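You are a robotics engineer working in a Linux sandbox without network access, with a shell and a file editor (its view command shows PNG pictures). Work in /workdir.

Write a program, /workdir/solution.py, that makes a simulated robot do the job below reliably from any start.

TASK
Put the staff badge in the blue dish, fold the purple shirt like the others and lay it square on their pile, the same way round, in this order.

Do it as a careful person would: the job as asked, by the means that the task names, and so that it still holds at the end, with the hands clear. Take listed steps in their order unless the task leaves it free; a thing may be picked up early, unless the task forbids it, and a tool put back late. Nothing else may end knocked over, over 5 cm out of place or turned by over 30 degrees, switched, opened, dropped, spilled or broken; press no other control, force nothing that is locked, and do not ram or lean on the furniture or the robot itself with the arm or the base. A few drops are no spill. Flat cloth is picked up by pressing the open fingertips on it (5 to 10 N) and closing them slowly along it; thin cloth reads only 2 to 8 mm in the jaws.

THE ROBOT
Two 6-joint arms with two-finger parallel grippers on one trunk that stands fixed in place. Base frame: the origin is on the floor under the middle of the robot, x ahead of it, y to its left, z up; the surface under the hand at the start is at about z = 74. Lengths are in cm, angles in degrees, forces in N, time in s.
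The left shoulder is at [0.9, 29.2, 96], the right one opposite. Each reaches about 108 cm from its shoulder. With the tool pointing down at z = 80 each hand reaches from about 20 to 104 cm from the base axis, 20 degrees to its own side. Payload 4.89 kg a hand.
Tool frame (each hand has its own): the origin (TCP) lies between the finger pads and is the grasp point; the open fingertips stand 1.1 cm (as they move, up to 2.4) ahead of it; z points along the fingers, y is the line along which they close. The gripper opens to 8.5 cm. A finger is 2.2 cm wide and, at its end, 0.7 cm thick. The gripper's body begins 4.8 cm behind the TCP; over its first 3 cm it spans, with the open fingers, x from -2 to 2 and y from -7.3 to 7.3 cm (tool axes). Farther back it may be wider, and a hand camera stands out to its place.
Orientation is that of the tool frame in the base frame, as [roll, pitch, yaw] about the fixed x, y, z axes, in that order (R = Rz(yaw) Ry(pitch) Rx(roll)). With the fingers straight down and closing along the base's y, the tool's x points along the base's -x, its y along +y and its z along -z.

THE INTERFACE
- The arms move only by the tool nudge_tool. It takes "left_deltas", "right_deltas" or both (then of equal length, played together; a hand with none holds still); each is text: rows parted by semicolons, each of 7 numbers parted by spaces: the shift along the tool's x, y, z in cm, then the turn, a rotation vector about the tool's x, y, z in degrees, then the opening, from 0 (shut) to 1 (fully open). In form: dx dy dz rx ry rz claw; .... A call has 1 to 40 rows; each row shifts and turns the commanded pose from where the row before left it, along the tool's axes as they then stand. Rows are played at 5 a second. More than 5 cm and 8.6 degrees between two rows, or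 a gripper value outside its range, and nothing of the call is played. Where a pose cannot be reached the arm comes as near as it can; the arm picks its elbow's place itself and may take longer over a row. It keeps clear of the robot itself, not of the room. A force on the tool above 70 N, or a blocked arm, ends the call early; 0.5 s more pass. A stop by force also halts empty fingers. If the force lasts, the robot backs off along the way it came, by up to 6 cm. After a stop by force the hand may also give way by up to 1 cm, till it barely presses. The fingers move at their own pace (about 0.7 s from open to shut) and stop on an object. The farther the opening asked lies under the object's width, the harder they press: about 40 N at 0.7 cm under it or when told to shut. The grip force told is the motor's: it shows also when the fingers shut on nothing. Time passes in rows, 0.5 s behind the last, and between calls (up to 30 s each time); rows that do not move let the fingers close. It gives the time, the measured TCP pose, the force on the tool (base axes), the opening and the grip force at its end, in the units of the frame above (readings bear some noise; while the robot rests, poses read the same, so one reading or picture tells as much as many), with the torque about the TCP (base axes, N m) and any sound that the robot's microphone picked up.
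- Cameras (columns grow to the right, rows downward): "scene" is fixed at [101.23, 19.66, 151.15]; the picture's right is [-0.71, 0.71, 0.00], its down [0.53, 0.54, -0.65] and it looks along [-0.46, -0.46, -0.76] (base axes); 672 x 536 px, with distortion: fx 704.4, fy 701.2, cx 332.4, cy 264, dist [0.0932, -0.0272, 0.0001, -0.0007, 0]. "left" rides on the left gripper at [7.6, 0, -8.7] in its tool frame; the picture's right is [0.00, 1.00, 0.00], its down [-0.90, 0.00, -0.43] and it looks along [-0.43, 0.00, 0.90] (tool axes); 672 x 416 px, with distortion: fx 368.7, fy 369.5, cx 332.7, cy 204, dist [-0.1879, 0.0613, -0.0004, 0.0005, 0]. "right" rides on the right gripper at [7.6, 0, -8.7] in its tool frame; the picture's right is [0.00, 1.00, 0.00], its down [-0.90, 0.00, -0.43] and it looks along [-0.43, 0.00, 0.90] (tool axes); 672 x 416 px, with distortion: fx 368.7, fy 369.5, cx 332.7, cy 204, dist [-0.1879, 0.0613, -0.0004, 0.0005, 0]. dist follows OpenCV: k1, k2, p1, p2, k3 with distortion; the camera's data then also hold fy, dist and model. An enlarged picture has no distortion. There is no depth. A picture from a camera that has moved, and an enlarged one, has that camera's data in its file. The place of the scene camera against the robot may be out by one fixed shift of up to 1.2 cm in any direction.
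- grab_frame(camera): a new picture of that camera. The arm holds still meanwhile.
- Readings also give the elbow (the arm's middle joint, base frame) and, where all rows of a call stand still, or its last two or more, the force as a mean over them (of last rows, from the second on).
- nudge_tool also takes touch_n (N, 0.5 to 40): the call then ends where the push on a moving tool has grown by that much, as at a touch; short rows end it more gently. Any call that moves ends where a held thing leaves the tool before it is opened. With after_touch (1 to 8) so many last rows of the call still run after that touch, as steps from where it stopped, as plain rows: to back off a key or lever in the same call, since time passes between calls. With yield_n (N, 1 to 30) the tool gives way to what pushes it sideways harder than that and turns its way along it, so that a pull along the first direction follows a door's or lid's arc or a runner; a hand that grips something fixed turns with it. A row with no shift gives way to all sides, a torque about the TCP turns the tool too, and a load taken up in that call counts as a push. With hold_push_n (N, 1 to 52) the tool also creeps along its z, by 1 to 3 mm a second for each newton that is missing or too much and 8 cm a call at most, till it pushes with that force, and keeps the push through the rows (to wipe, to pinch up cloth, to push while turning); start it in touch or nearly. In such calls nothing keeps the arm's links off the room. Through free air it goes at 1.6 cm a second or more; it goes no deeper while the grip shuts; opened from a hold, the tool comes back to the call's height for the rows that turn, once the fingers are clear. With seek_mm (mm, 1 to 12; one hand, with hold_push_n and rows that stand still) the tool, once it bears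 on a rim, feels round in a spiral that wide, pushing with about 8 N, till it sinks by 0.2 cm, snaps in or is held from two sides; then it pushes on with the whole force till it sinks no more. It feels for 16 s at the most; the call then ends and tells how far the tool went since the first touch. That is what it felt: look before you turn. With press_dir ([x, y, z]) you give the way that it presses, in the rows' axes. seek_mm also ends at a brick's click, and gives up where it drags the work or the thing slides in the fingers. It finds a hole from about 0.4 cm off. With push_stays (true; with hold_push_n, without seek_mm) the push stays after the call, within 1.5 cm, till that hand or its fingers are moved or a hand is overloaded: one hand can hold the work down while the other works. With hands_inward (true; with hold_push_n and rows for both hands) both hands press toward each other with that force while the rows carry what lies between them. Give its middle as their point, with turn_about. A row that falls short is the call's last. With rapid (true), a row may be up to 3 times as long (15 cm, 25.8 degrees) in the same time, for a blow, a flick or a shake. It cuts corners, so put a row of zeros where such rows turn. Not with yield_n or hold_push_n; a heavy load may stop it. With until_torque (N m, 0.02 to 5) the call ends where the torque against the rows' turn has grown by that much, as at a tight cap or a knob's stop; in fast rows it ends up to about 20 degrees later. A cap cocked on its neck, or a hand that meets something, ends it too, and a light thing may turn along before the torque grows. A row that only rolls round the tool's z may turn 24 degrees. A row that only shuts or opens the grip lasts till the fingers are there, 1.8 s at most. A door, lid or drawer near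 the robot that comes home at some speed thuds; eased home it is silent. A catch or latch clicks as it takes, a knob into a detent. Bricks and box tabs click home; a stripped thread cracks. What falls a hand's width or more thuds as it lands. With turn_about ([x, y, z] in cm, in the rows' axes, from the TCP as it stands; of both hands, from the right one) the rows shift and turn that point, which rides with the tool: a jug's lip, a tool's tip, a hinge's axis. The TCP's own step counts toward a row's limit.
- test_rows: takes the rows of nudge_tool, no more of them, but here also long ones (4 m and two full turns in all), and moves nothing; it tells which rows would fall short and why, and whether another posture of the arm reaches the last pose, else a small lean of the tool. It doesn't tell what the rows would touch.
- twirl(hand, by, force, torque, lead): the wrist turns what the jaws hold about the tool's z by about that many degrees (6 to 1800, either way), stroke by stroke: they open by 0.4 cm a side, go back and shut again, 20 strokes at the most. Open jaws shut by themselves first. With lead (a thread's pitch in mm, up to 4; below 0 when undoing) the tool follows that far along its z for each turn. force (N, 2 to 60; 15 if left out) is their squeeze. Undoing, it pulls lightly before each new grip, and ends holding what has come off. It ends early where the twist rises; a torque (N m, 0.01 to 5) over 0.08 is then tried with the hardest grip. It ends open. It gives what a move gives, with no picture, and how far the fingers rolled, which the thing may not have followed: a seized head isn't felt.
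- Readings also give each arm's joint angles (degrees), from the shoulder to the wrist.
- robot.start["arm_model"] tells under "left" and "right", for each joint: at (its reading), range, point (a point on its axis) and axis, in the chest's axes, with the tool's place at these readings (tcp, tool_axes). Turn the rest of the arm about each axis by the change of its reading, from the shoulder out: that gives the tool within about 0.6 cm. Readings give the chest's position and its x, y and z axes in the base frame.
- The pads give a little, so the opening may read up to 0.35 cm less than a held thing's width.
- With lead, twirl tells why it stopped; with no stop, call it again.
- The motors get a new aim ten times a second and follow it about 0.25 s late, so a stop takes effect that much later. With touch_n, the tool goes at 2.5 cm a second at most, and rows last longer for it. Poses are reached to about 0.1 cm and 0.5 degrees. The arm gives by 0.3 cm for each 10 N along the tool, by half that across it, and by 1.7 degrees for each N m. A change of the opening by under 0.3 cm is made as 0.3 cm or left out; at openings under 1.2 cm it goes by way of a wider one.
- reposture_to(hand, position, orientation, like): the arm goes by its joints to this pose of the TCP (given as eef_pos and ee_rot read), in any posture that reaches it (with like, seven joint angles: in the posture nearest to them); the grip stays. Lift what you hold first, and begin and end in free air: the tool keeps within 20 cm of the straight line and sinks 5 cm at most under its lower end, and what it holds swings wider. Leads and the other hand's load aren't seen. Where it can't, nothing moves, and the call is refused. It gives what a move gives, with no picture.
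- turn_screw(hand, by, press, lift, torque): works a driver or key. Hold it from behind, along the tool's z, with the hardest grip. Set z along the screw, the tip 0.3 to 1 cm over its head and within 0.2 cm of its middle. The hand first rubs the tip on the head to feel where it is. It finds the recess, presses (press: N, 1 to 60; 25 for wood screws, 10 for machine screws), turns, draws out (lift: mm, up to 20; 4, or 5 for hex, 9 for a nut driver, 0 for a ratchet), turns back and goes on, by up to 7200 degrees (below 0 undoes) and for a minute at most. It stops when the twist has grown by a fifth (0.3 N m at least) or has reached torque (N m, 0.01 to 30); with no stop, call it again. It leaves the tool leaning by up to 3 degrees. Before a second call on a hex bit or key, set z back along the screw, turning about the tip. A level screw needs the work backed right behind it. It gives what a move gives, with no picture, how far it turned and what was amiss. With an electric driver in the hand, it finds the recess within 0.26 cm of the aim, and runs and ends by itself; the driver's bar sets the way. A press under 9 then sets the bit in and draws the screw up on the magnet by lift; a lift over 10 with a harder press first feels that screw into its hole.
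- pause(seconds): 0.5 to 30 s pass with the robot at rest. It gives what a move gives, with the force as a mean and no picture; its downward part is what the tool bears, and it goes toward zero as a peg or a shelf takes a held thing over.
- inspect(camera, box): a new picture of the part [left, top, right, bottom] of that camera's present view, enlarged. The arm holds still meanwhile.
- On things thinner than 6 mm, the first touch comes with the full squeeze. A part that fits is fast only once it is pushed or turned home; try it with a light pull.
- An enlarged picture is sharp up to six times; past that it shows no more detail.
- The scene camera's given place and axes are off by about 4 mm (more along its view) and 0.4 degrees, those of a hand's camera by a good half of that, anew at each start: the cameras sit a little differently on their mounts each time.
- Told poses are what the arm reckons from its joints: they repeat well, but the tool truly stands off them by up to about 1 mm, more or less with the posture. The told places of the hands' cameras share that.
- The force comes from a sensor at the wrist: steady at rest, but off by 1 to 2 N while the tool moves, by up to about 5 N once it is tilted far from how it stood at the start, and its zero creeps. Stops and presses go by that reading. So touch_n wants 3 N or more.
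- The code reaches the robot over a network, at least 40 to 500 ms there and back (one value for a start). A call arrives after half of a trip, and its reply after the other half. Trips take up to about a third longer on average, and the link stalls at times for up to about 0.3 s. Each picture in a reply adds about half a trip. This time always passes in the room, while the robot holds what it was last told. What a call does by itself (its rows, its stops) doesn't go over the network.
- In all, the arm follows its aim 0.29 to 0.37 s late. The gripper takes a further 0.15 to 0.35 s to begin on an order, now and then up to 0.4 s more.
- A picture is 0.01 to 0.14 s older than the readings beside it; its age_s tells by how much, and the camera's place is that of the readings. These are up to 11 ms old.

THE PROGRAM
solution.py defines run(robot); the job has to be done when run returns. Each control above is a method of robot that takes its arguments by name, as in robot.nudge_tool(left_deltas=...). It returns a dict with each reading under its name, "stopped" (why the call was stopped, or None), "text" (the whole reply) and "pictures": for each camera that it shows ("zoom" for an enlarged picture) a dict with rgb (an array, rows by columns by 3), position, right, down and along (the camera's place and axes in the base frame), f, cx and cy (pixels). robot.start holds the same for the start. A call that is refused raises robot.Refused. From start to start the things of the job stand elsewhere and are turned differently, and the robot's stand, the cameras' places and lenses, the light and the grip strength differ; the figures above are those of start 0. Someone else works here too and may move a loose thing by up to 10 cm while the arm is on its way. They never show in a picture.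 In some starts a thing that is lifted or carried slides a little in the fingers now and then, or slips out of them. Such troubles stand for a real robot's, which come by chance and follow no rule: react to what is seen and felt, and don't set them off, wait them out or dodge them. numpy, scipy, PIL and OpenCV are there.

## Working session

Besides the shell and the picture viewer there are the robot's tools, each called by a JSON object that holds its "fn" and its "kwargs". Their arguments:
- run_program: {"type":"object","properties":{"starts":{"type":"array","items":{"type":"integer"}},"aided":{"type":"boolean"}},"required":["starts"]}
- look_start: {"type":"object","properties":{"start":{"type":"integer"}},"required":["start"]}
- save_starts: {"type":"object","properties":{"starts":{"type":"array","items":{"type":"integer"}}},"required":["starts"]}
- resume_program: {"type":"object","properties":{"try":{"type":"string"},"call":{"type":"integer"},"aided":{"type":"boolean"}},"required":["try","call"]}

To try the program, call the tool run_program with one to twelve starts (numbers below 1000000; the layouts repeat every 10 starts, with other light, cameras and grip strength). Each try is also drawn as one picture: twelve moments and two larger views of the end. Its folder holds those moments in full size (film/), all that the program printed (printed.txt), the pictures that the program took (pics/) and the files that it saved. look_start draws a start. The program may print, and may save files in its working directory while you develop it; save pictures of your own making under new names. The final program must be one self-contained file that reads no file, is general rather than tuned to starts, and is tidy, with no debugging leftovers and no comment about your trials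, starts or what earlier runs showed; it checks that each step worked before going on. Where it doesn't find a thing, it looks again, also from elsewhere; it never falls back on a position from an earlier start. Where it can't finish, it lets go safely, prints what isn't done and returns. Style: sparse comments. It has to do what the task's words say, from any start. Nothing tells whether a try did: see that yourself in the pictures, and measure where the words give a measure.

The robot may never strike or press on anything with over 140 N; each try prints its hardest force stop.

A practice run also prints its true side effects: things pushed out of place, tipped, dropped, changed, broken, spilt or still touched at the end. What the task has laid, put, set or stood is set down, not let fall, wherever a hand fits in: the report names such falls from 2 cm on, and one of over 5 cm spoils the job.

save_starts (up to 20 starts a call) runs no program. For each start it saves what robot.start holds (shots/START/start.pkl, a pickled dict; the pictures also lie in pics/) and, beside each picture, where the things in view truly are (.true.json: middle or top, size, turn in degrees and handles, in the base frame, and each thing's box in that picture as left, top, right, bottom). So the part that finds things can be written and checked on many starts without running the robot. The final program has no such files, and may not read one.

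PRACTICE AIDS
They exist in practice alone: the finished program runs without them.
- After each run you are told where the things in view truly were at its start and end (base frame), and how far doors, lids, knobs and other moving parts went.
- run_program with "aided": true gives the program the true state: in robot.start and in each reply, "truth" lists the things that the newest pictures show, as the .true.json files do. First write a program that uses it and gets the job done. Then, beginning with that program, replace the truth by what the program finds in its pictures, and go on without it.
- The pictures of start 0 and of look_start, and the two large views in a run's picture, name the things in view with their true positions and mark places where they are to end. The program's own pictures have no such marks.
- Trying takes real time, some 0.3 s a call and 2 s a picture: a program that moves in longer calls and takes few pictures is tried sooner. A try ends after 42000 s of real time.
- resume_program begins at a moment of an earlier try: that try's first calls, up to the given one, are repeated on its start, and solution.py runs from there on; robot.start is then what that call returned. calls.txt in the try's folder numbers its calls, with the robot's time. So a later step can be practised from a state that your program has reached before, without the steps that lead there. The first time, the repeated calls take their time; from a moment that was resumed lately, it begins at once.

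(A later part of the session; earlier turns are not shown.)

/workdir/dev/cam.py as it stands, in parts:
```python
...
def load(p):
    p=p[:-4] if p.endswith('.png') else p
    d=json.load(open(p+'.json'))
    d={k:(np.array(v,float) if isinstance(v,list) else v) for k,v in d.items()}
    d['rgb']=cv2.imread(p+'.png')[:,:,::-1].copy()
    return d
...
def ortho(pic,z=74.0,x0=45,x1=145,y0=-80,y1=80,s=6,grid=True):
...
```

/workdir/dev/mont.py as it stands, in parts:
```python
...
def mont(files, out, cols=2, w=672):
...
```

```bash
cd /workdir/runs; for d in 019_start*; do echo "== $d: $(ls $d | tr '\n' ' ') pics $(ls $d/pics 2>/dev/null | wc -l)"; tail -4 $d/printed.txt | cut -c1-220; tail -2 $d/calls.txt | cut -c1-200; done
```

```text
== 019_start40: pics printed.txt solution.py  pics 50
#73 t160 r4458 crease || l (60.8 -1.8 74.6) w0.84 F(-2.7 -0.1 7.8) | r (88.0 -2.5 74.9) w0.71 F(-3.1 -2.2 9.9)
    true own ((61.7 -9.6 75.7) (65.3 -35.9 75.9) (69.3 -35.7 74.1) (69.7 4.7 74.4)) neck (57.7 -11.6 68.2) top 79.0
#75 t164 r4723 lifted || l (58.4 -10.9 110.4) w0.53 F(-1.6 1.3 0.4) | r (84.4 -15.7 110.0) w0.63 F(0.4 -0.2 -0.7)
    true own ((58.7 -15.4 105.7) (63.2 -17.5 75.3) (66.9 -25.4 74.1) (69.1 -7.2 109.5)) neck (52.3 -9.4 97.9) top 114.7
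== 019_start41: calls.txt film film.png pics printed.txt solution.py  pics 50
           ~~~~~~~~~~~~^^
Refused: the controller broke the call off; the robot may have moved
75 177.9 s nudge_tool
76 178.2 s grab_frame
== 019_start42: pics printed.txt solution.py  pics 50
#73 t167 r5071 crease || l (65.9 -5.5 74.7) w0.79 F(0.6 1.6 8.7) | r (92.4 -4.3 75.0) w0.92 F(-2.9 -2.2 11.4)
    true own ((68.0 -14.4 76.1) (68.3 -39.2 75.5) (72.4 -40.8 74.9) (65.3 -4.7 74.3)) neck (62.6 -15.7 67.4) top 78.6
#75 t171 r5624 lifted || l (63.5 -13.8 110.5) w0.72 F(-1.0 0.2 0.1) | r (89.0 -18.3 110.0) w0.76 F(-1.5 0.1 -0.4)
    true own ((65.7 -16.0 102.0) (67.2 -21.5 74.9) (72.1 -28.0 74.1) (62.9 -13.0 109.8)) neck (60.5 -10.5 94.6) top 113.5
== 019_start43: pics printed.txt solution.py  pics 50
#73 t151 r4784 crease || l (65.8 -14.5 74.7) w0.97 F(-3.7 -2.2 10.0) | r (91.7 -15.3 74.7) w0.82 F(-2.3 -1.7 9.2)
    true own ((66.0 -21.2 74.9) (69.3 -47.1 74.8) (72.3 -48.0 74.1) (67.9 -9.4 74.1)) neck (62.7 -23.9 66.8) top 78.4
#75 t155 r5221 lifted || l (63.4 -23.8 110.1) w0.70 F(2.1 -2.0 -1.7) | r (88.3 -28.5 110.1) w0.66 F(-2.4 -0.9 0.8)
    true own ((63.3 -26.8 104.7) (68.9 -28.8 75.5) (70.9 -39.6 74.1) (66.0 -22.8 104.8)) neck (59.6 -20.0 95.7) top 113.7
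== 019_start44: pics printed.txt solution.py  pics 48
#70 t171 r4752 outline 13.2 13.2 30.0 || l (49.8 3.2 89.0) w2.48 F(-0.6 -1.2 -0.1) | r (70.0 -13.3 106.1) w8.48 F(0.0 0.3 -0.2)
#72 t182 r4906 pressed || l (60.9 -11.8 74.8) w5.96 F(0.2 -0.2 4.5) | r (87.7 -11.6 74.7) w5.32 F(-0.8 0.5 4.2)
#73 t185 r5371 crease || l (61.0 -11.9 74.5) w0.72 F(0.7 0.8 6.0) | r (87.6 -11.8 74.6) w0.76 F(-1.9 -1.9 6.3)
    true own ((59.9 -18.0 75.9) (65.3 -45.5 76.0) (71.9 -42.6 74.1) (65.9 -3.2 74.7)) neck (58.5 -22.0 66.8) top 79.4
== 019_start45: calls.txt film film.png pics printed.txt solution.py  pics 64
    true own ((92.2 36.9 78.1) (92.3 23.1 78.8) (90.0 25.3 79.1) (85.4 35.1 82.2)) neck (97.3 32.3 80.0) top 84.2
    true own ((91.9 36.7 78.1) (92.3 23.1 78.8) (90.0 25.3 79.1) (84.8 36.8 82.6)) neck (98.1 32.2 79.4) top 84.0
    final {'centre': [80.8, 29.6, 79.3], 'top_z': 84.0} pile ((79.0 29.2) 35.0 26.9 1.4 0.9)
#98 t230 r7557 end || l (49.9 30.8 87.6) w8.51 F(-1.5 1.1 0.0) | r (58.0 -25.0 103.9) w8.51 F(-0.9 -0.8 0.5)
97 230.5 s nudge_tool
98 230.8 s grab_frame
== 019_start46: pics printed.txt solution.py  pics 50
#73 t160 r4713 crease || l (60.8 -12.3 74.7) w0.92 F(-6.3 -2.5 10.8) | r (86.4 -11.7 74.8) w0.79 F(-2.9 -4.3 10.4)
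    true own ((61.9 -13.1 79.3) (62.7 -45.4 75.4) (71.6 -43.4 74.1) (62.3 -6.7 74.6)) neck (58.5 -22.1 67.3) top 79.3
#75 t164 r5126 lifted || l (58.3 -21.0 110.1) w0.79 F(0.5 -1.2 -0.9) | r (82.9 -25.3 110.0) w0.69 F(-1.9 -0.4 0.0)
    true own ((59.0 -27.7 103.5) (58.1 -27.0 76.2) (66.9 -32.7 74.2) (61.2 -20.5 104.2)) neck (57.6 -18.3 95.5) top 114.7
== 019_start47: calls.txt film film.png pics printed.txt solution.py  pics 48
           ~~~~~~~~~~~~^^
Refused: the controller broke the call off; the robot may have moved
73 163.3 s nudge_tool
74 163.4 s grab_frame
== 019_start48: calls.txt film film.png pics printed.txt solution.py  pics 58
           ~~~~~~~~~~~~^^
Refused: the controller broke the call off; the robot may have moved
87 195.0 s nudge_tool
88 195.2 s grab_frame
== 019_start49: pics printed.txt solution.py  pics 50
#73 t156 r4638 crease || l (61.0 -10.9 74.8) w0.89 F(0.1 -2.3 5.2) | r (87.9 -10.5 74.9) w0.69 F(-1.7 -1.0 7.8)
    true own ((62.0 -12.8 74.6) (65.6 -44.8 77.0) (69.5 -41.7 74.1) (66.7 -4.1 74.2)) neck (58.2 -20.7 66.9) top 78.5
#75 t160 r5043 lifted || l (58.6 -19.6 110.6) w0.79 F(-1.7 -1.2 -0.5) | r (84.5 -24.0 110.2) w0.59 F(-0.1 -0.1 1.2)
    true own ((58.8 -22.9 103.5) (63.9 -27.2 75.4) (67.2 -31.6 74.1) (64.8 -16.5 106.8)) neck (51.3 -18.6 98.5) top 113.4
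== 019_start51: pics printed.txt solution.py  pics 50
#73 t156 r4739 crease || l (60.9 -2.4 74.9) w0.70 F(-0.8 0.5 8.2) | r (86.6 -1.4 74.6) w0.80 F(-2.3 -1.1 7.3)
    true own ((61.6 -8.5 76.9) (65.5 -35.0 75.0) (68.4 -36.6 74.1) (62.5 3.4 74.2)) neck (58.6 -11.2 65.9) top 78.8
#75 t160 r5142 lifted || l (58.4 -10.7 110.4) w0.64 F(0.7 -0.4 -0.4) | r (83.2 -15.4 110.2) w0.70 F(-0.1 -1.1 -0.6)
    true own ((74.8 -18.0 87.6) (64.7 -16.6 75.1) (64.1 -26.8 74.3) (61.4 -8.4 106.5)) neck (52.2 -7.2 97.2) top 113.6
== 019_start53: pics printed.txt solution.py  pics 50
#73 t192 r6224 crease || l (63.0 -16.6 74.9) w0.78 F(0.9 -0.8 -1.3) | r (90.8 -15.3 74.8) w0.87 F(-2.3 -2.6 12.4)
    true own ((67.3 -21.5 76.8) (66.5 -47.9 74.8) (72.2 -47.9 74.1) (68.3 -8.9 74.3)) neck (62.8 -24.1 68.9) top 78.8
#75 t196 r6561 lifted || l (60.4 -24.6 110.8) w0.71 F(1.2 -0.8 -2.2) | r (87.4 -29.4 110.1) w0.71 F(0.5 -1.0 -0.5)
    true own ((64.1 -29.3 104.6) (61.2 -29.8 76.1) (65.9 -36.7 74.1) (67.8 -20.6 110.0)) neck (58.6 -23.2 101.3) top 113.4tail: cannot open '019_start40/calls.txt' for reading: No such file or directory
tail: cannot open '019_start42/calls.txt' for reading: No such file or directory
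tail: cannot open '019_start43/calls.txt' for reading: No such file or directory
tail: cannot open '019_start44/calls.txt' for reading: No such file or directory
tail: cannot open '019_start46/calls.txt' for reading: No such file or directory
tail: cannot open '019_start49/calls.txt' for reading: No such file or directory
tail: cannot open '019_start51/calls.txt' for reading: No such file or directory
tail: cannot open '019_start53/calls.txt' for reading: No such file or directory
```

```bash
cd /workdir/runs; for d in 018_start0 018_start9 019_start45 019_start41 019_start47 019_start48 019_start44; do echo "== $d"; grep -E '^#' $d/printed.txt | awk '{print $1,$2,$3,$4,$5}' | tr '\n' ';'; echo; done; tail -25 019_start47/printed.txt | cut -c1-200
```

```text
== 018_start0
#7 t13 r45 survey 74.1;#10 t19 r63 badge ((69.7;#16 t29 r100 dish ((75.3;#21 t37 r122 placed ((75.1;#23 t40 r129 lobes ((78.8;#33 t59 r719 tips (((65.0;#36 t62 r823 catch (74.2;#40 t71 r1261 span 61.8;#42 t75 r1424 hem down;#47 t86 r1764 hem {left:(4.5;#57 t102 r2014 hem {left:(4.5;#59 t108 r2180 edge grasp;#60 t112 r2374 hem hang;#62 t121 r2738 hem laid;#66 t125 r2898 overhangs (10.1;#69 t130 r2922 rim 24.4;#72 t143 r3181 pressed ||;#73 t145 r3253 corner ||;#74 t151 r3593 folded ||;#78 t157 r3750 outline 14.0;#80 t168 r4081 pressed ||;#81 t170 r4248 crease ||;#82 t174 r4496 lifted ||;#84 t182 r4869 swung ||;#86 t189 r5292 draped ||;#91 t201 r5518 end ||;
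== 018_start9
#7 t14 r48 survey 74.0;#10 t22 r70 badge ((72.0;#16 t34 r110 dish ((85.3;#21 t43 r130 placed ((85.5;#23 t47 r140 lobes ((78.8;#33 t68 r776 tips (((64.2;#36 t72 r893 catch (74.0;#40 t82 r1355 span 63.8;#42 t86 r1494 hem down;#47 t97 r1813 hem {left:(-2.3;#49 t104 r1961 edge grasp;#50 t109 r2148 hem hang;#52 t118 r2534 hem laid;#56 t122 r2703 overhangs (10.8;#59 t128 r2719 rim 25.4;#62 t142 r3044 pressed ||;#63 t144 r3121 corner ||;#64 t150 r3395 folded ||;#68 t156 r3585 outline 14.0;#70 t168 r3906 pressed ||;#71 t171 r4101 crease ||;#72 t175 r4398 lifted ||;#74 t183 r4755 swung ||;#76 t191 r5171 draped ||;#81 t203 r5475 end ||;
== 019_start45
#7 t16 r43 edge 60.2;#10 t21 r58 survey 74.0;#13 t28 r75 badge ((69.7;#19 t38 r104 dish ((84.7;#24 t46 r129 placed ((84.9;#26 t50 r140 lobes ((79.6;#36 t70 r1103 tips (((64.9;#38 t72 r1261 catch (72.3;#42 t83 r1903 span 61.9;#43 t86 r2078 hem down;#48 t97 r2718 hem {left:(4.3;#57 t115 r3119 hem {left:(5.1;#58 t121 r3292 edge grasp;#59 t125 r3488 hem hang;#61 t134 r3876 hem laid;#65 t138 r4049 overhangs (9.1;#68 t144 r4067 rim 24.2;#71 t156 r4525 pressed ||;#72 t158 r4636 corner ||;#74 t164 r5120 folded ||;#79 t170 r5393 outline 14.2;#81 t182 r5972 pressed ||;#82 t183 r6138 crease ||;#84 t188 r6481 lifted ||;#86 t195 r6967 swung ||;#88 t203 r7375 draped ||;#98 t230 r7557 end ||;
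== 019_start41
#7 t18 r46 edge 59.8;#10 t23 r61 survey 74.0;#13 t30 r82 badge ((70.1;#19 t41 r124 dish ((74.9;#24 t50 r155 placed ((74.7;#26 t54 r167 lobes ((79.1;#36 t74 r1142 tips (((65.1;#38 t77 r1296 catch (73.6;#42 t87 r1949 span 61.4;#43 t90 r2150 hem down;#48 t102 r2772 hem {left:(5.9;#49 t108 r2903 edge grasp;#50 t113 r3112 hem hang;#52 t122 r3514 hem laid;#56 t126 r3661 overhangs (11.1;#59 t132 r3677 rim 24.2;#62 t146 r4029 pressed ||;#63 t147 r4139 corner ||;#65 t153 r4566 folded ||;#70 t160 r4733 outline 14.2;#72 t171 r4876 pressed ||;#73 t174 r5167 crease ||;#75 t178 r5741 lifted ||;
== 019_start47
#7 t17 r46 edge 64.8;#10 t22 r64 survey 74.0;#13 t30 r87 badge ((72.8;#19 t41 r125 dish ((90.9;#24 t48 r149 placed ((91.0;#26 t52 r160 lobes ((84.3;#36 t70 r1070 tips (((65.8;#38 t73 r1217 catch (73.9;#42 t84 r1766 span 63.8;#43 t86 r1944 hem down;#48 t98 r2552 hem {left:(-0.9;#49 t103 r2708 edge grasp;#50 t107 r2884 hem hang;#52 t116 r3269 hem laid;#56 t120 r3422 overhangs (11.8;#59 t126 r3438 rim 22.4;#62 t138 r3768 pressed ||;#63 t140 r3866 corner ||;#65 t145 r4269 folded ||;#70 t151 r4475 outline 14.5;#72 t161 r4656 pressed ||;#73 t163 r4814 crease ||;
== 019_start48
#7 t17 r48 edge 59.8;#10 t21 r62 survey 74.1;#13 t28 r83 badge ((68.4;#25 t49 r143 badge ((68.2;#31 t62 r192 dish ((80.0;#36 t70 r222 placed ((80.0;#38 t73 r235 lobes ((79.2;#48 t92 r1135 tips (((67.5;#50 t95 r1280 catch (73.2;#54 t105 r1885 span 63.1;#55 t108 r2049 hem down;#60 t120 r2662 hem {left:(-5.6;#61 t127 r2829 edge grasp;#62 t132 r3058 hem hang;#64 t141 r3466 hem laid;#68 t145 r3598 overhangs (11.1;#71 t150 r3615 rim 22.8;#74 t164 r3979 pressed ||;#75 t166 r4077 corner ||;#77 t172 r4486 folded ||;#82 t178 r4649 outline 14.8;#84 t188 r4880 pressed ||;#85 t191 r5218 crease ||;#87 t195 r5738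 lifted ||;
== 019_start44
#7 t19 r51 edge 60.5;#10 t24 r68 survey 74.0;#13 t31 r89 badge ((66.1;#19 t43 r126 dish ((85.1;#24 t52 r155 placed ((85.2;#26 t57 r169 lobes ((79.5;#36 t78 r1229 tips (((64.1;#38 t81 r1384 catch (75.1;#42 t93 r2043 span 63.0;#43 t96 r2254 hem down;#48 t108 r2828 hem {left:(-4.0;#49 t115 r2963 edge grasp;#50 t119 r3193 hem hang;#52 t128 r3586 hem laid;#56 t133 r3789 overhangs (8.1;#59 t139 r3806 rim 25.0;#62 t153 r4045 pressed ||;#63 t155 r4170 corner ||;#65 t162 r4594 folded ||;#70 t171 r4752 outline 13.2;#72 t182 r4906 pressed ||;#73 t185 r5371 crease ||;
  File "<frozen runpy>", line 203, in _run_module_as_main
  File "<frozen runpy>", line 88, in _run_code
  File "solution.py", line 1083, in run
    j.fold_left_side(); j.save(); j.take_crease(); j.drape_on_pile()
                                                   ~~~~~~~~~~~~~~~^^
  File "solution.py", line 956, in drape_on_pile
    self.carry({h: (self.pos[h] + vec(0, -3, 6),) for h in HANDS}, both(start + vec(-1, -8, 18), 180, (30, 20)),
    ~~~~~~~~~~^^^^^^^^^^^^^^^^^^^^^^^^^^^^^^^^^^^^^^^^^^^^^^^^^^^^^^^^^^^^^^^^^^^^^^^^^^^^^^^^^^^^^^^^^^^^^^^^^^
               both(start + vec(-3, -11, 36), 170), step=3)
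               ^^^^^^^^^^^^^^^^^^^^^^^^^^^^^^^^^^^^^^^^^^^^
  File "solution.py", line 659, in carry
    stopped = self.go(*legs, **options)
  File "solution.py", line 1038, in go
    out = Job.go(self, *legs, step=step, spin=spin, **options)
  File "solution.py", line 171, in go
    self.take(self.robot.nudge_tool(**{h + "_deltas": self.rows(h, v) for h, v in part.items()}, **options))
              ~~~~~~~~~~~~~~~~~~~~~^^^^^^^^^^^^^^^^^^^^^^^^^^^^^^^^^^^^^^^^^^^^^^^^^^^^^^^^^^^^^^^^^^^^^^^^
    return self._answer()
           ~~~~~~~~~~~~^^
Refused: the controller broke the call off; the robot may have moved
```

```bash
cd /workdir/dev; cat fin.py st.py ov.py cam.py mont.py; ls ../runs/019_start45/pics | grep png | tr '\n' ' '; ls ../runs/019_start41/pics | grep png | tr '\n' ' '
```

```text
import sys,glob
from cam import *
from mont import mont
OFF={0:(0,0),1:(0,0),5:(0,0),2:(5,-5),7:(5,-5),3:(5,-15),4:(0,-10),6:(0,-10),8:(0,-10),9:(0,-10)}
ims=[]
for d in sorted(glob.glob('../runs/%s_start*'%sys.argv[1])):
    n=int(d.split('start')[-1]); ox,oy=OFF[n%10]
    f=sorted(glob.glob(d+'/pics/*_left.png'))[-1]
    im=ortho(load(f),79.5,54+ox,104+ox,5+oy,55+oy,9)[:,:,::-1].copy()
    cv2.putText(im,str(n),(30,40),0,1,(0,255,255),2)
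    ims.append(im)
mont(ims,'../tmp/m.png',int(sys.argv[2]) if len(sys.argv)>2 else 4,450)
import sys,glob
from cam import *
from mont import mont
OFF={0:(0,0),1:(0,0),5:(0,0),2:(5,-5),7:(5,-5),3:(5,-15),4:(0,-10),6:(0,-10),8:(0,-10),9:(0,-10)}
# st.py run cam idx(neg) cols width [raw]
ims=[]
for d in sorted(glob.glob('../runs/%s_start*'%sys.argv[1])):
    n=int(d.split('start')[-1]); ox,oy=OFF[n%10]
    fs=sorted(glob.glob(d+'/pics/*_%s.png'%sys.argv[2]))
    for k in sys.argv[3].split(','):
        f=fs[int(k)]
        im=cv2.imread(f) if len(sys.argv)>6 else ortho(load(f),75,50+ox,105+ox,-50+oy,22+oy,8)[:,:,::-1].copy()
        cv2.putText(im,"%d %s"%(n,f[-13:-4]),(30,40),0,1,(0,255,255),2)
        ims.append(im)
mont(ims,'../tmp/m.png',int(sys.argv[4]),int(sys.argv[5]))
import sys,glob
from cam import *
from mont import mont
# ov.py run x0 x1 y0 y1 z cols width names...   (names ending in ! are shown raw)
R='../runs/%s/pics/'%sys.argv[1]; b=list(map(float,sys.argv[2:7]))
ims=[]
for n in sys.argv[9:]:
    f=glob.glob(R+'%03d_*.png'%int(n.strip('!')))[0]
    ims.append(f if n.endswith('!') else ortho(load(f),b[4],*b[:4],9)[:,:,::-1].copy())
mont(ims,'../tmp/m.png',int(sys.argv[7]),int(sys.argv[8]))
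import json, cv2, numpy as np
def load(p):
    p=p[:-4] if p.endswith('.png') else p
    d=json.load(open(p+'.json'))
    d={k:(np.array(v,float) if isinstance(v,list) else v) for k,v in d.items()}
    d['rgb']=cv2.imread(p+'.png')[:,:,::-1].copy()
    return d
def project(pic,P):
    d=np.asarray(P,float)-pic['position']
    z=d@pic['along']; zz=np.maximum(z,1e-3)
    x=d@pic['right']/zz; y=d@pic['down']/zz
    r2=x*x+y*y
    ok=(z>0.5)&(r2<1.9)
    if 'dist' in pic:
        k1,k2,p1,p2,k3=pic['dist']
        f=1+k1*r2+k2*r2*r2+k3*r2**3
        x,y=x*f+2*p1*x*y+p2*(r2+2*x*x), y*f+p1*(r2+2*y*y)+2*p2*x*y
    u=pic['f']*x+pic['cx']; v=pic.get('fy',pic['f'])*y+pic['cy']
    return np.stack([np.where(ok,u,-1e3),np.where(ok,v,-1e3)],-1)
def ortho(pic,z=74.0,x0=45,x1=145,y0=-80,y1=80,s=6,grid=True):
    xs=x1-(np.arange(int((x1-x0)*s))+.5)/s; ys=y1-(np.arange(int((y1-y0)*s))+.5)/s
    P=np.stack(np.broadcast_arrays(xs[:,None],ys[None,:],z),-1)
    uv=project(pic,P).astype(np.float32)
    im=cv2.remap(pic['rgb'],uv[...,0],uv[...,1],cv2.INTER_LINEAR)
    if grid:
        for x in range(int(np.ceil(x0/10))*10,int(x1)+1,10):
            r=int((x1-x)*s); im[r:r+1,::3]=(255,255,255); cv2.putText(im,str(x),(2,r-2),0,.4,(255,255,0),1)
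        for y in range(int(np.ceil(y0/10))*10,int(y1)+1,10):
            c=int((y1-y)*s); im[::3,c:c+1]=(255,255,255); cv2.putText(im,str(y),(c+2,12),0,.4,(255,255,0),1)
    return im
import sys, cv2, numpy as np, os
def mont(files, out, cols=2, w=672):
    ims=[]
    for f in files:
        im=cv2.imread(f) if isinstance(f,str) else f
        im=cv2.resize(im,(w,int(im.shape[0]*w/im.shape[1])),interpolation=cv2.INTER_AREA)
        if isinstance(f,str): cv2.putText(im,os.path.basename(f)[:-4],(4,16),0,0.55,(0,255,255),2)
        ims.append(im)
    rows=[]
    for i in range(0,len(ims),cols):
        r=ims[i:i+cols]; h=max(x.shape[0] for x in r)
        r=[np.pad(x,((0,h-x.shape[0]),(0,0),(0,0))) for x in r]
        r+= [np.zeros_like(r[0])]*(cols-len(r))
        rows.append(np.hstack(r))
    cv2.imwrite(out,np.vstack(rows))
if __name__=="__main__":
    mont(sys.argv[4:],sys.argv[1],int(sys.argv[2]),int(sys.argv[3]))
000_left.png 000_right.png 000_scene.png 002_left.png 003_right.png 013_left.png 017_right.png 024_right.png 031_right.png 033_right.png 042_left.png 044_left.png 046_left.png 049_left.png 062_left.png 063_right.png 073_left.png 074_right.png 078_scene.png 081_scene.png 084_left.png 088_right.png 094_scene.png 096_scene.png 100_right.png 105_scene.png 107_scene.png 109_scene.png 111_scene.png 116_left.png 118_right.png 122_left.png 000_left.png 000_right.png 000_scene.png 002_left.png 003_right.png 013_left.png 017_right.png 025_right.png 031_right.png 034_right.png 042_left.png 044_left.png 046_left.png 049_left.png 062_left.png 063_right.png 067_scene.png 070_scene.png 073_left.png 077_right.png 083_scene.png 085_scene.png 089_right.png 094_scene.png 096_scene.png 
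```

View /workdir/runs/019_start45/film.png

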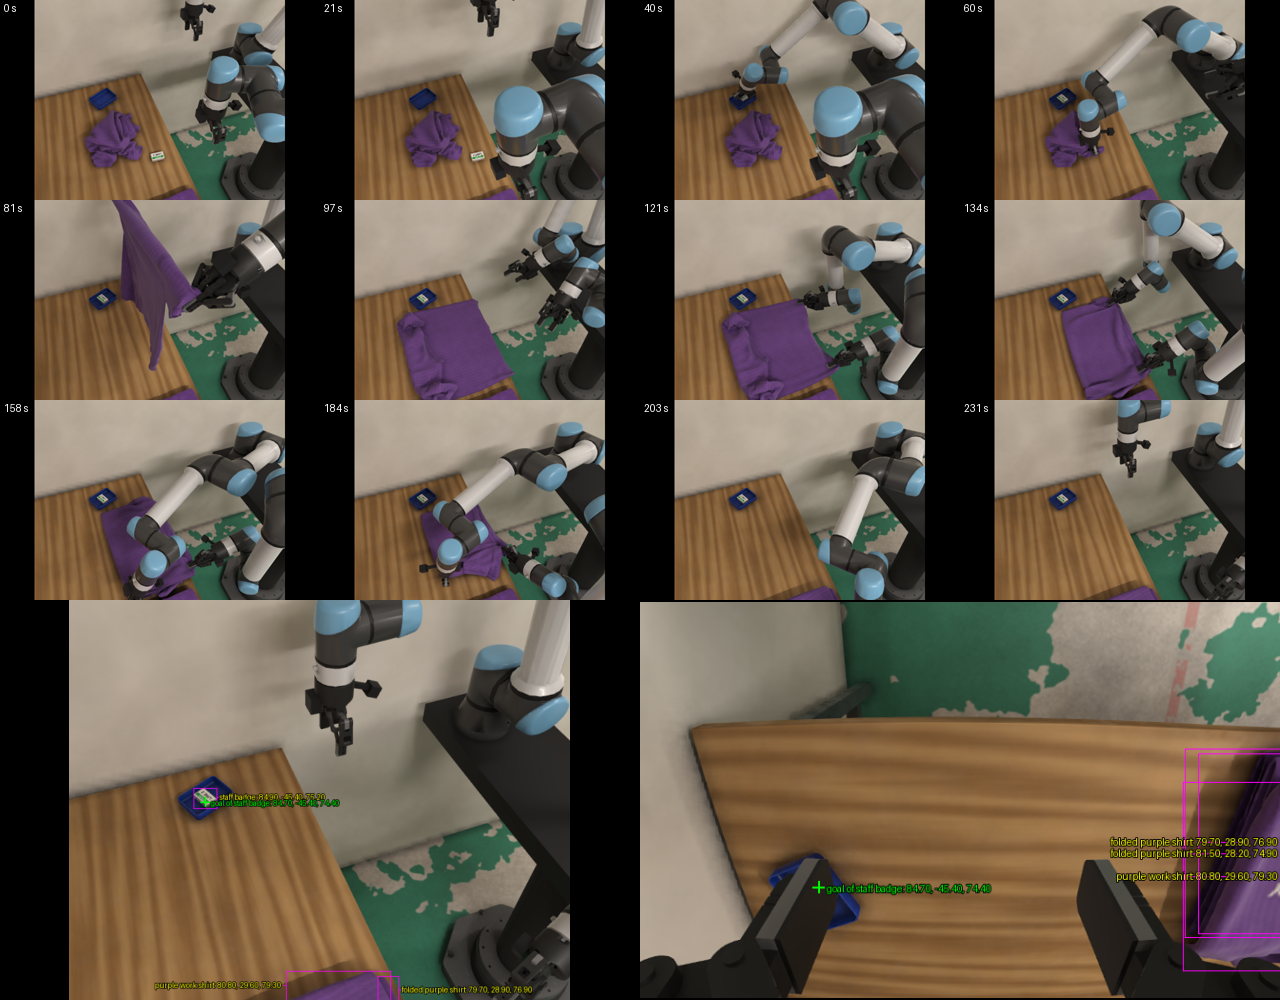

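```bash
cd /workdir/dev; python3 ov.py 019_start45 54 104 5 55 79.5 2 640 116 118! 122! 13; cp ../tmp/m.png ../tmp/a.png; python3 st.py 019 right -1 4 450
```

```text
(no output)
```

View /workdir/tmp/a.png

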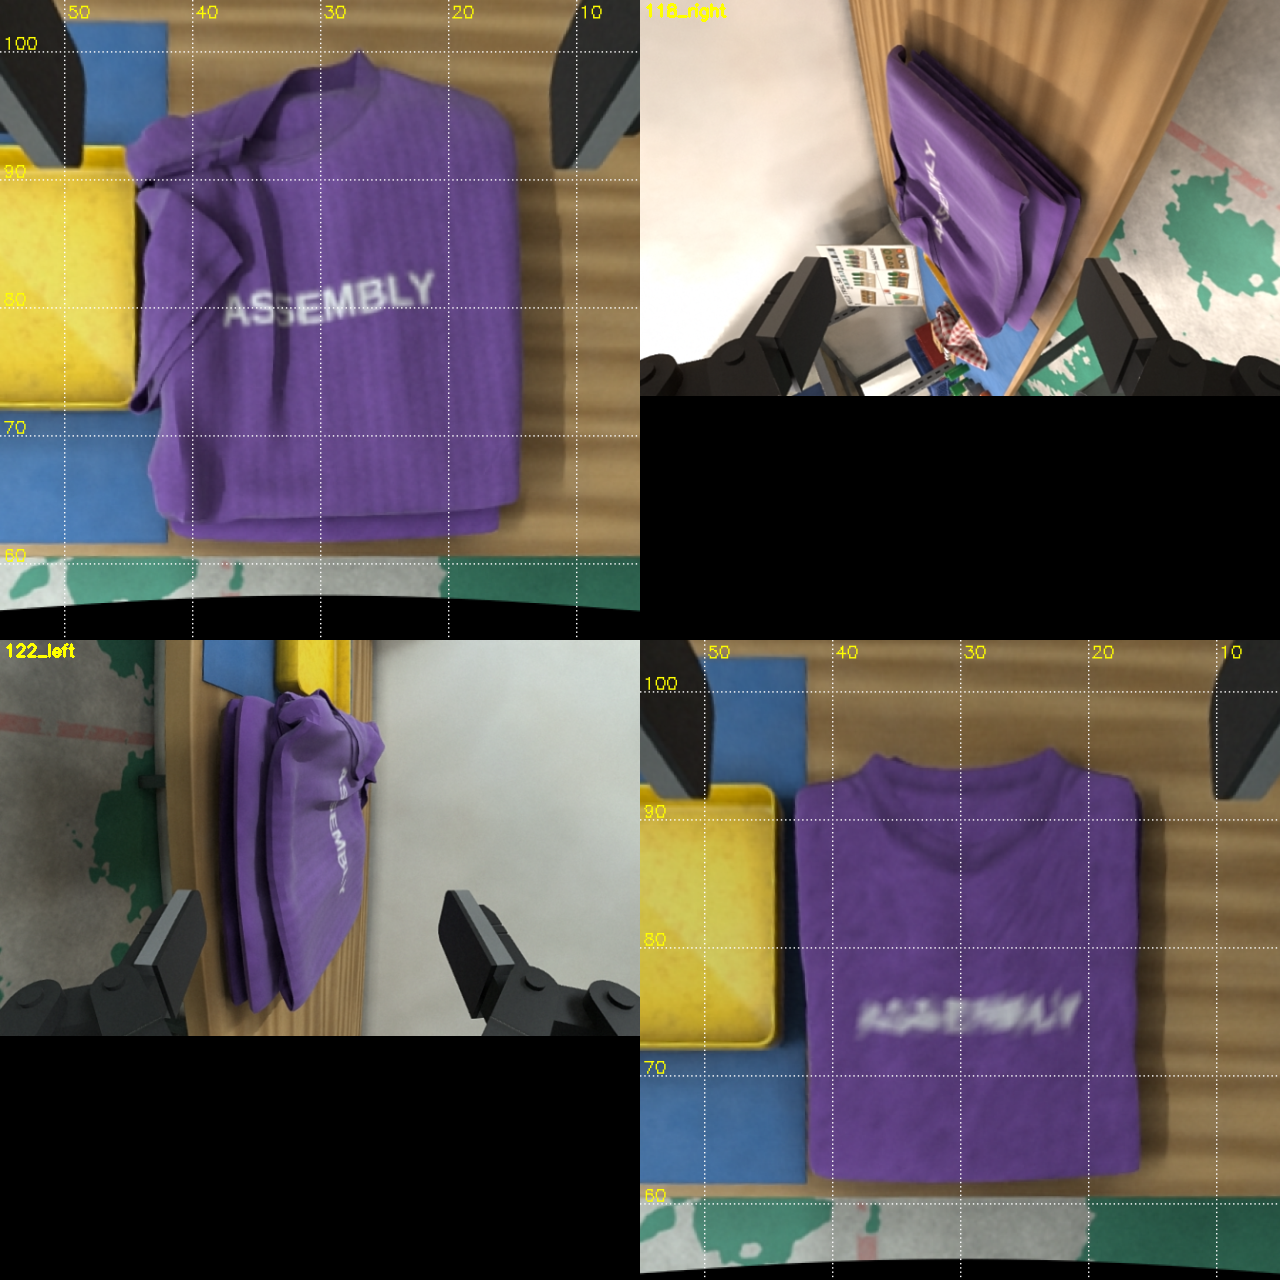

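View /workdir/tmp/m.png

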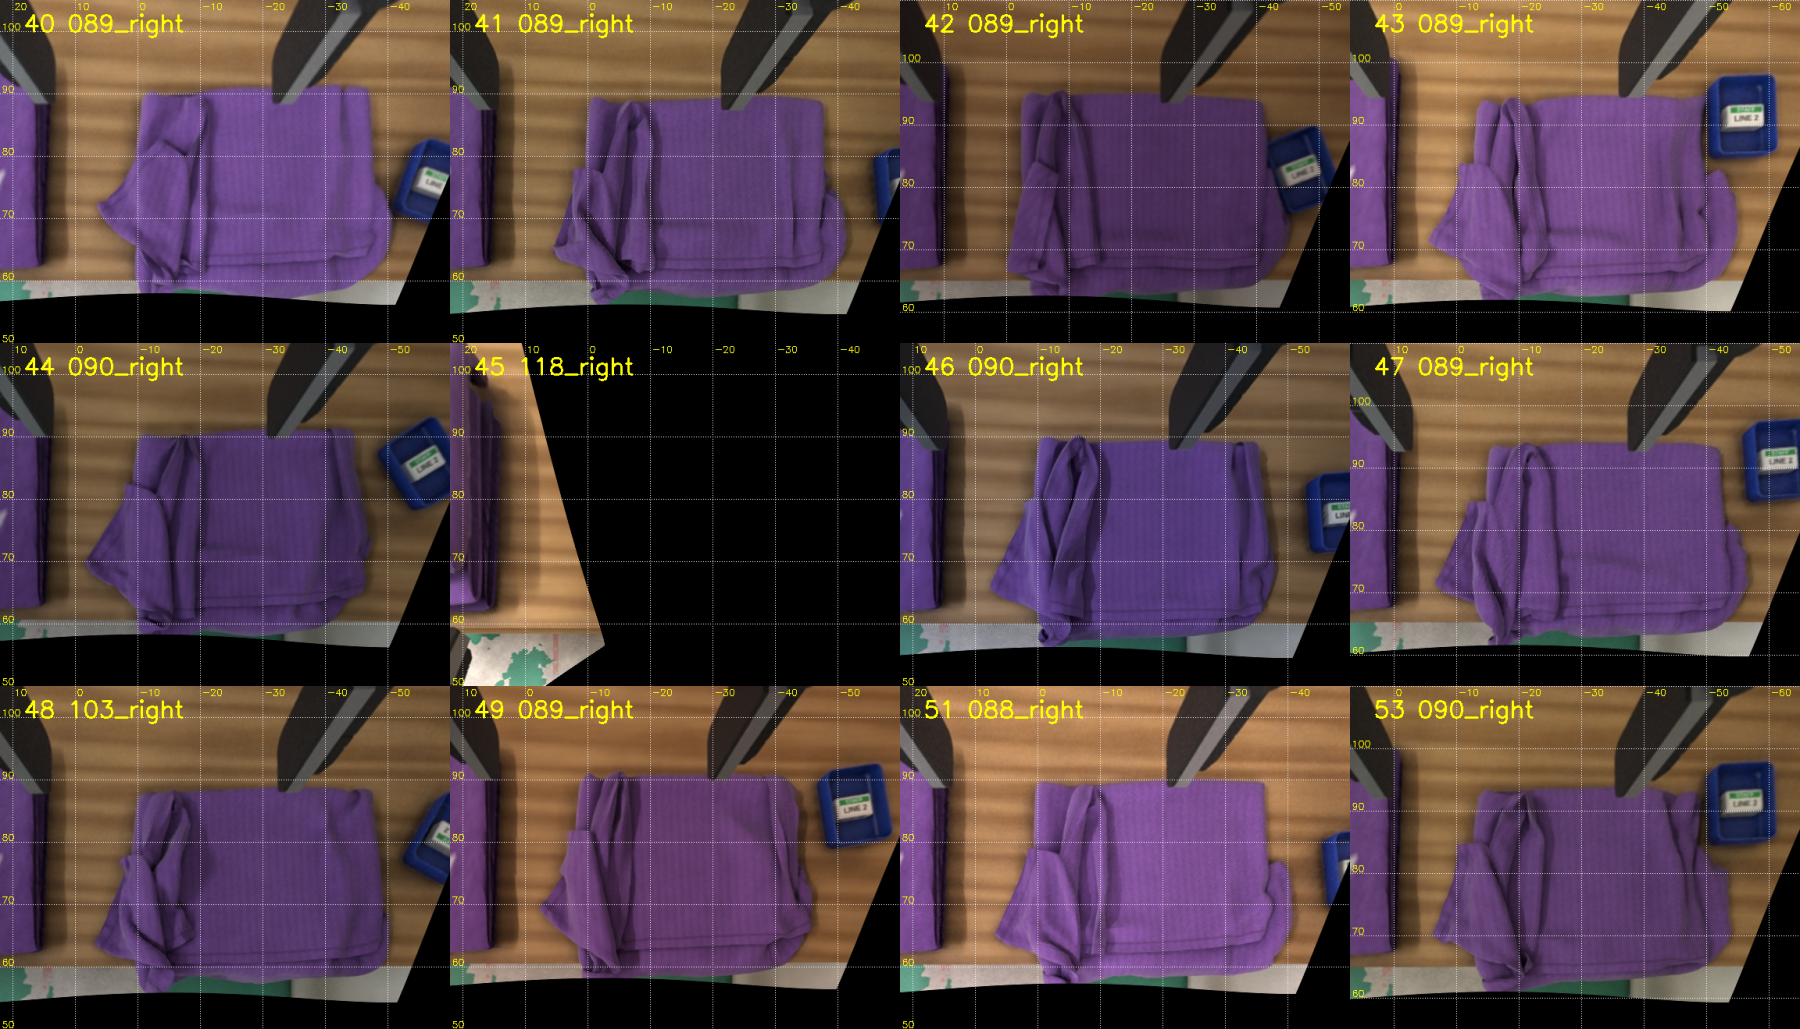

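```bash
cd /workdir/dev; python3 fin.py 018 4; cp ../tmp/m.png ../tmp/a.png; python3 - <<'E'
import glob
from cam import *
from mont import mont
OFF={0:(0,0),1:(0,0),5:(0,0),2:(5,-5),7:(5,-5),3:(5,-15),4:(0,-10),6:(0,-10),8:(0,-10),9:(0,-10)}
ims=[]
for d in sorted(glob.glob('../runs/019_start*')):
    n=int(d.split('start')[-1]); ox,oy=OFF[n%10]
    fs=sorted(glob.glob(d+'/pics/*_right.png'))
    f=fs[-2] if n!=45 else fs[-3]
    im=ortho(load(f),75,50+ox,105+ox,-50+oy,22+oy,8)[:,:,::-1].copy()
    cv2.putText(im,"%d %s"%(n,f[-13:-4]),(30,40),0,1,(0,255,255),2); ims.append(im)
mont(ims,'../tmp/m.png',4,450)
E
```

```text
(no output)
```

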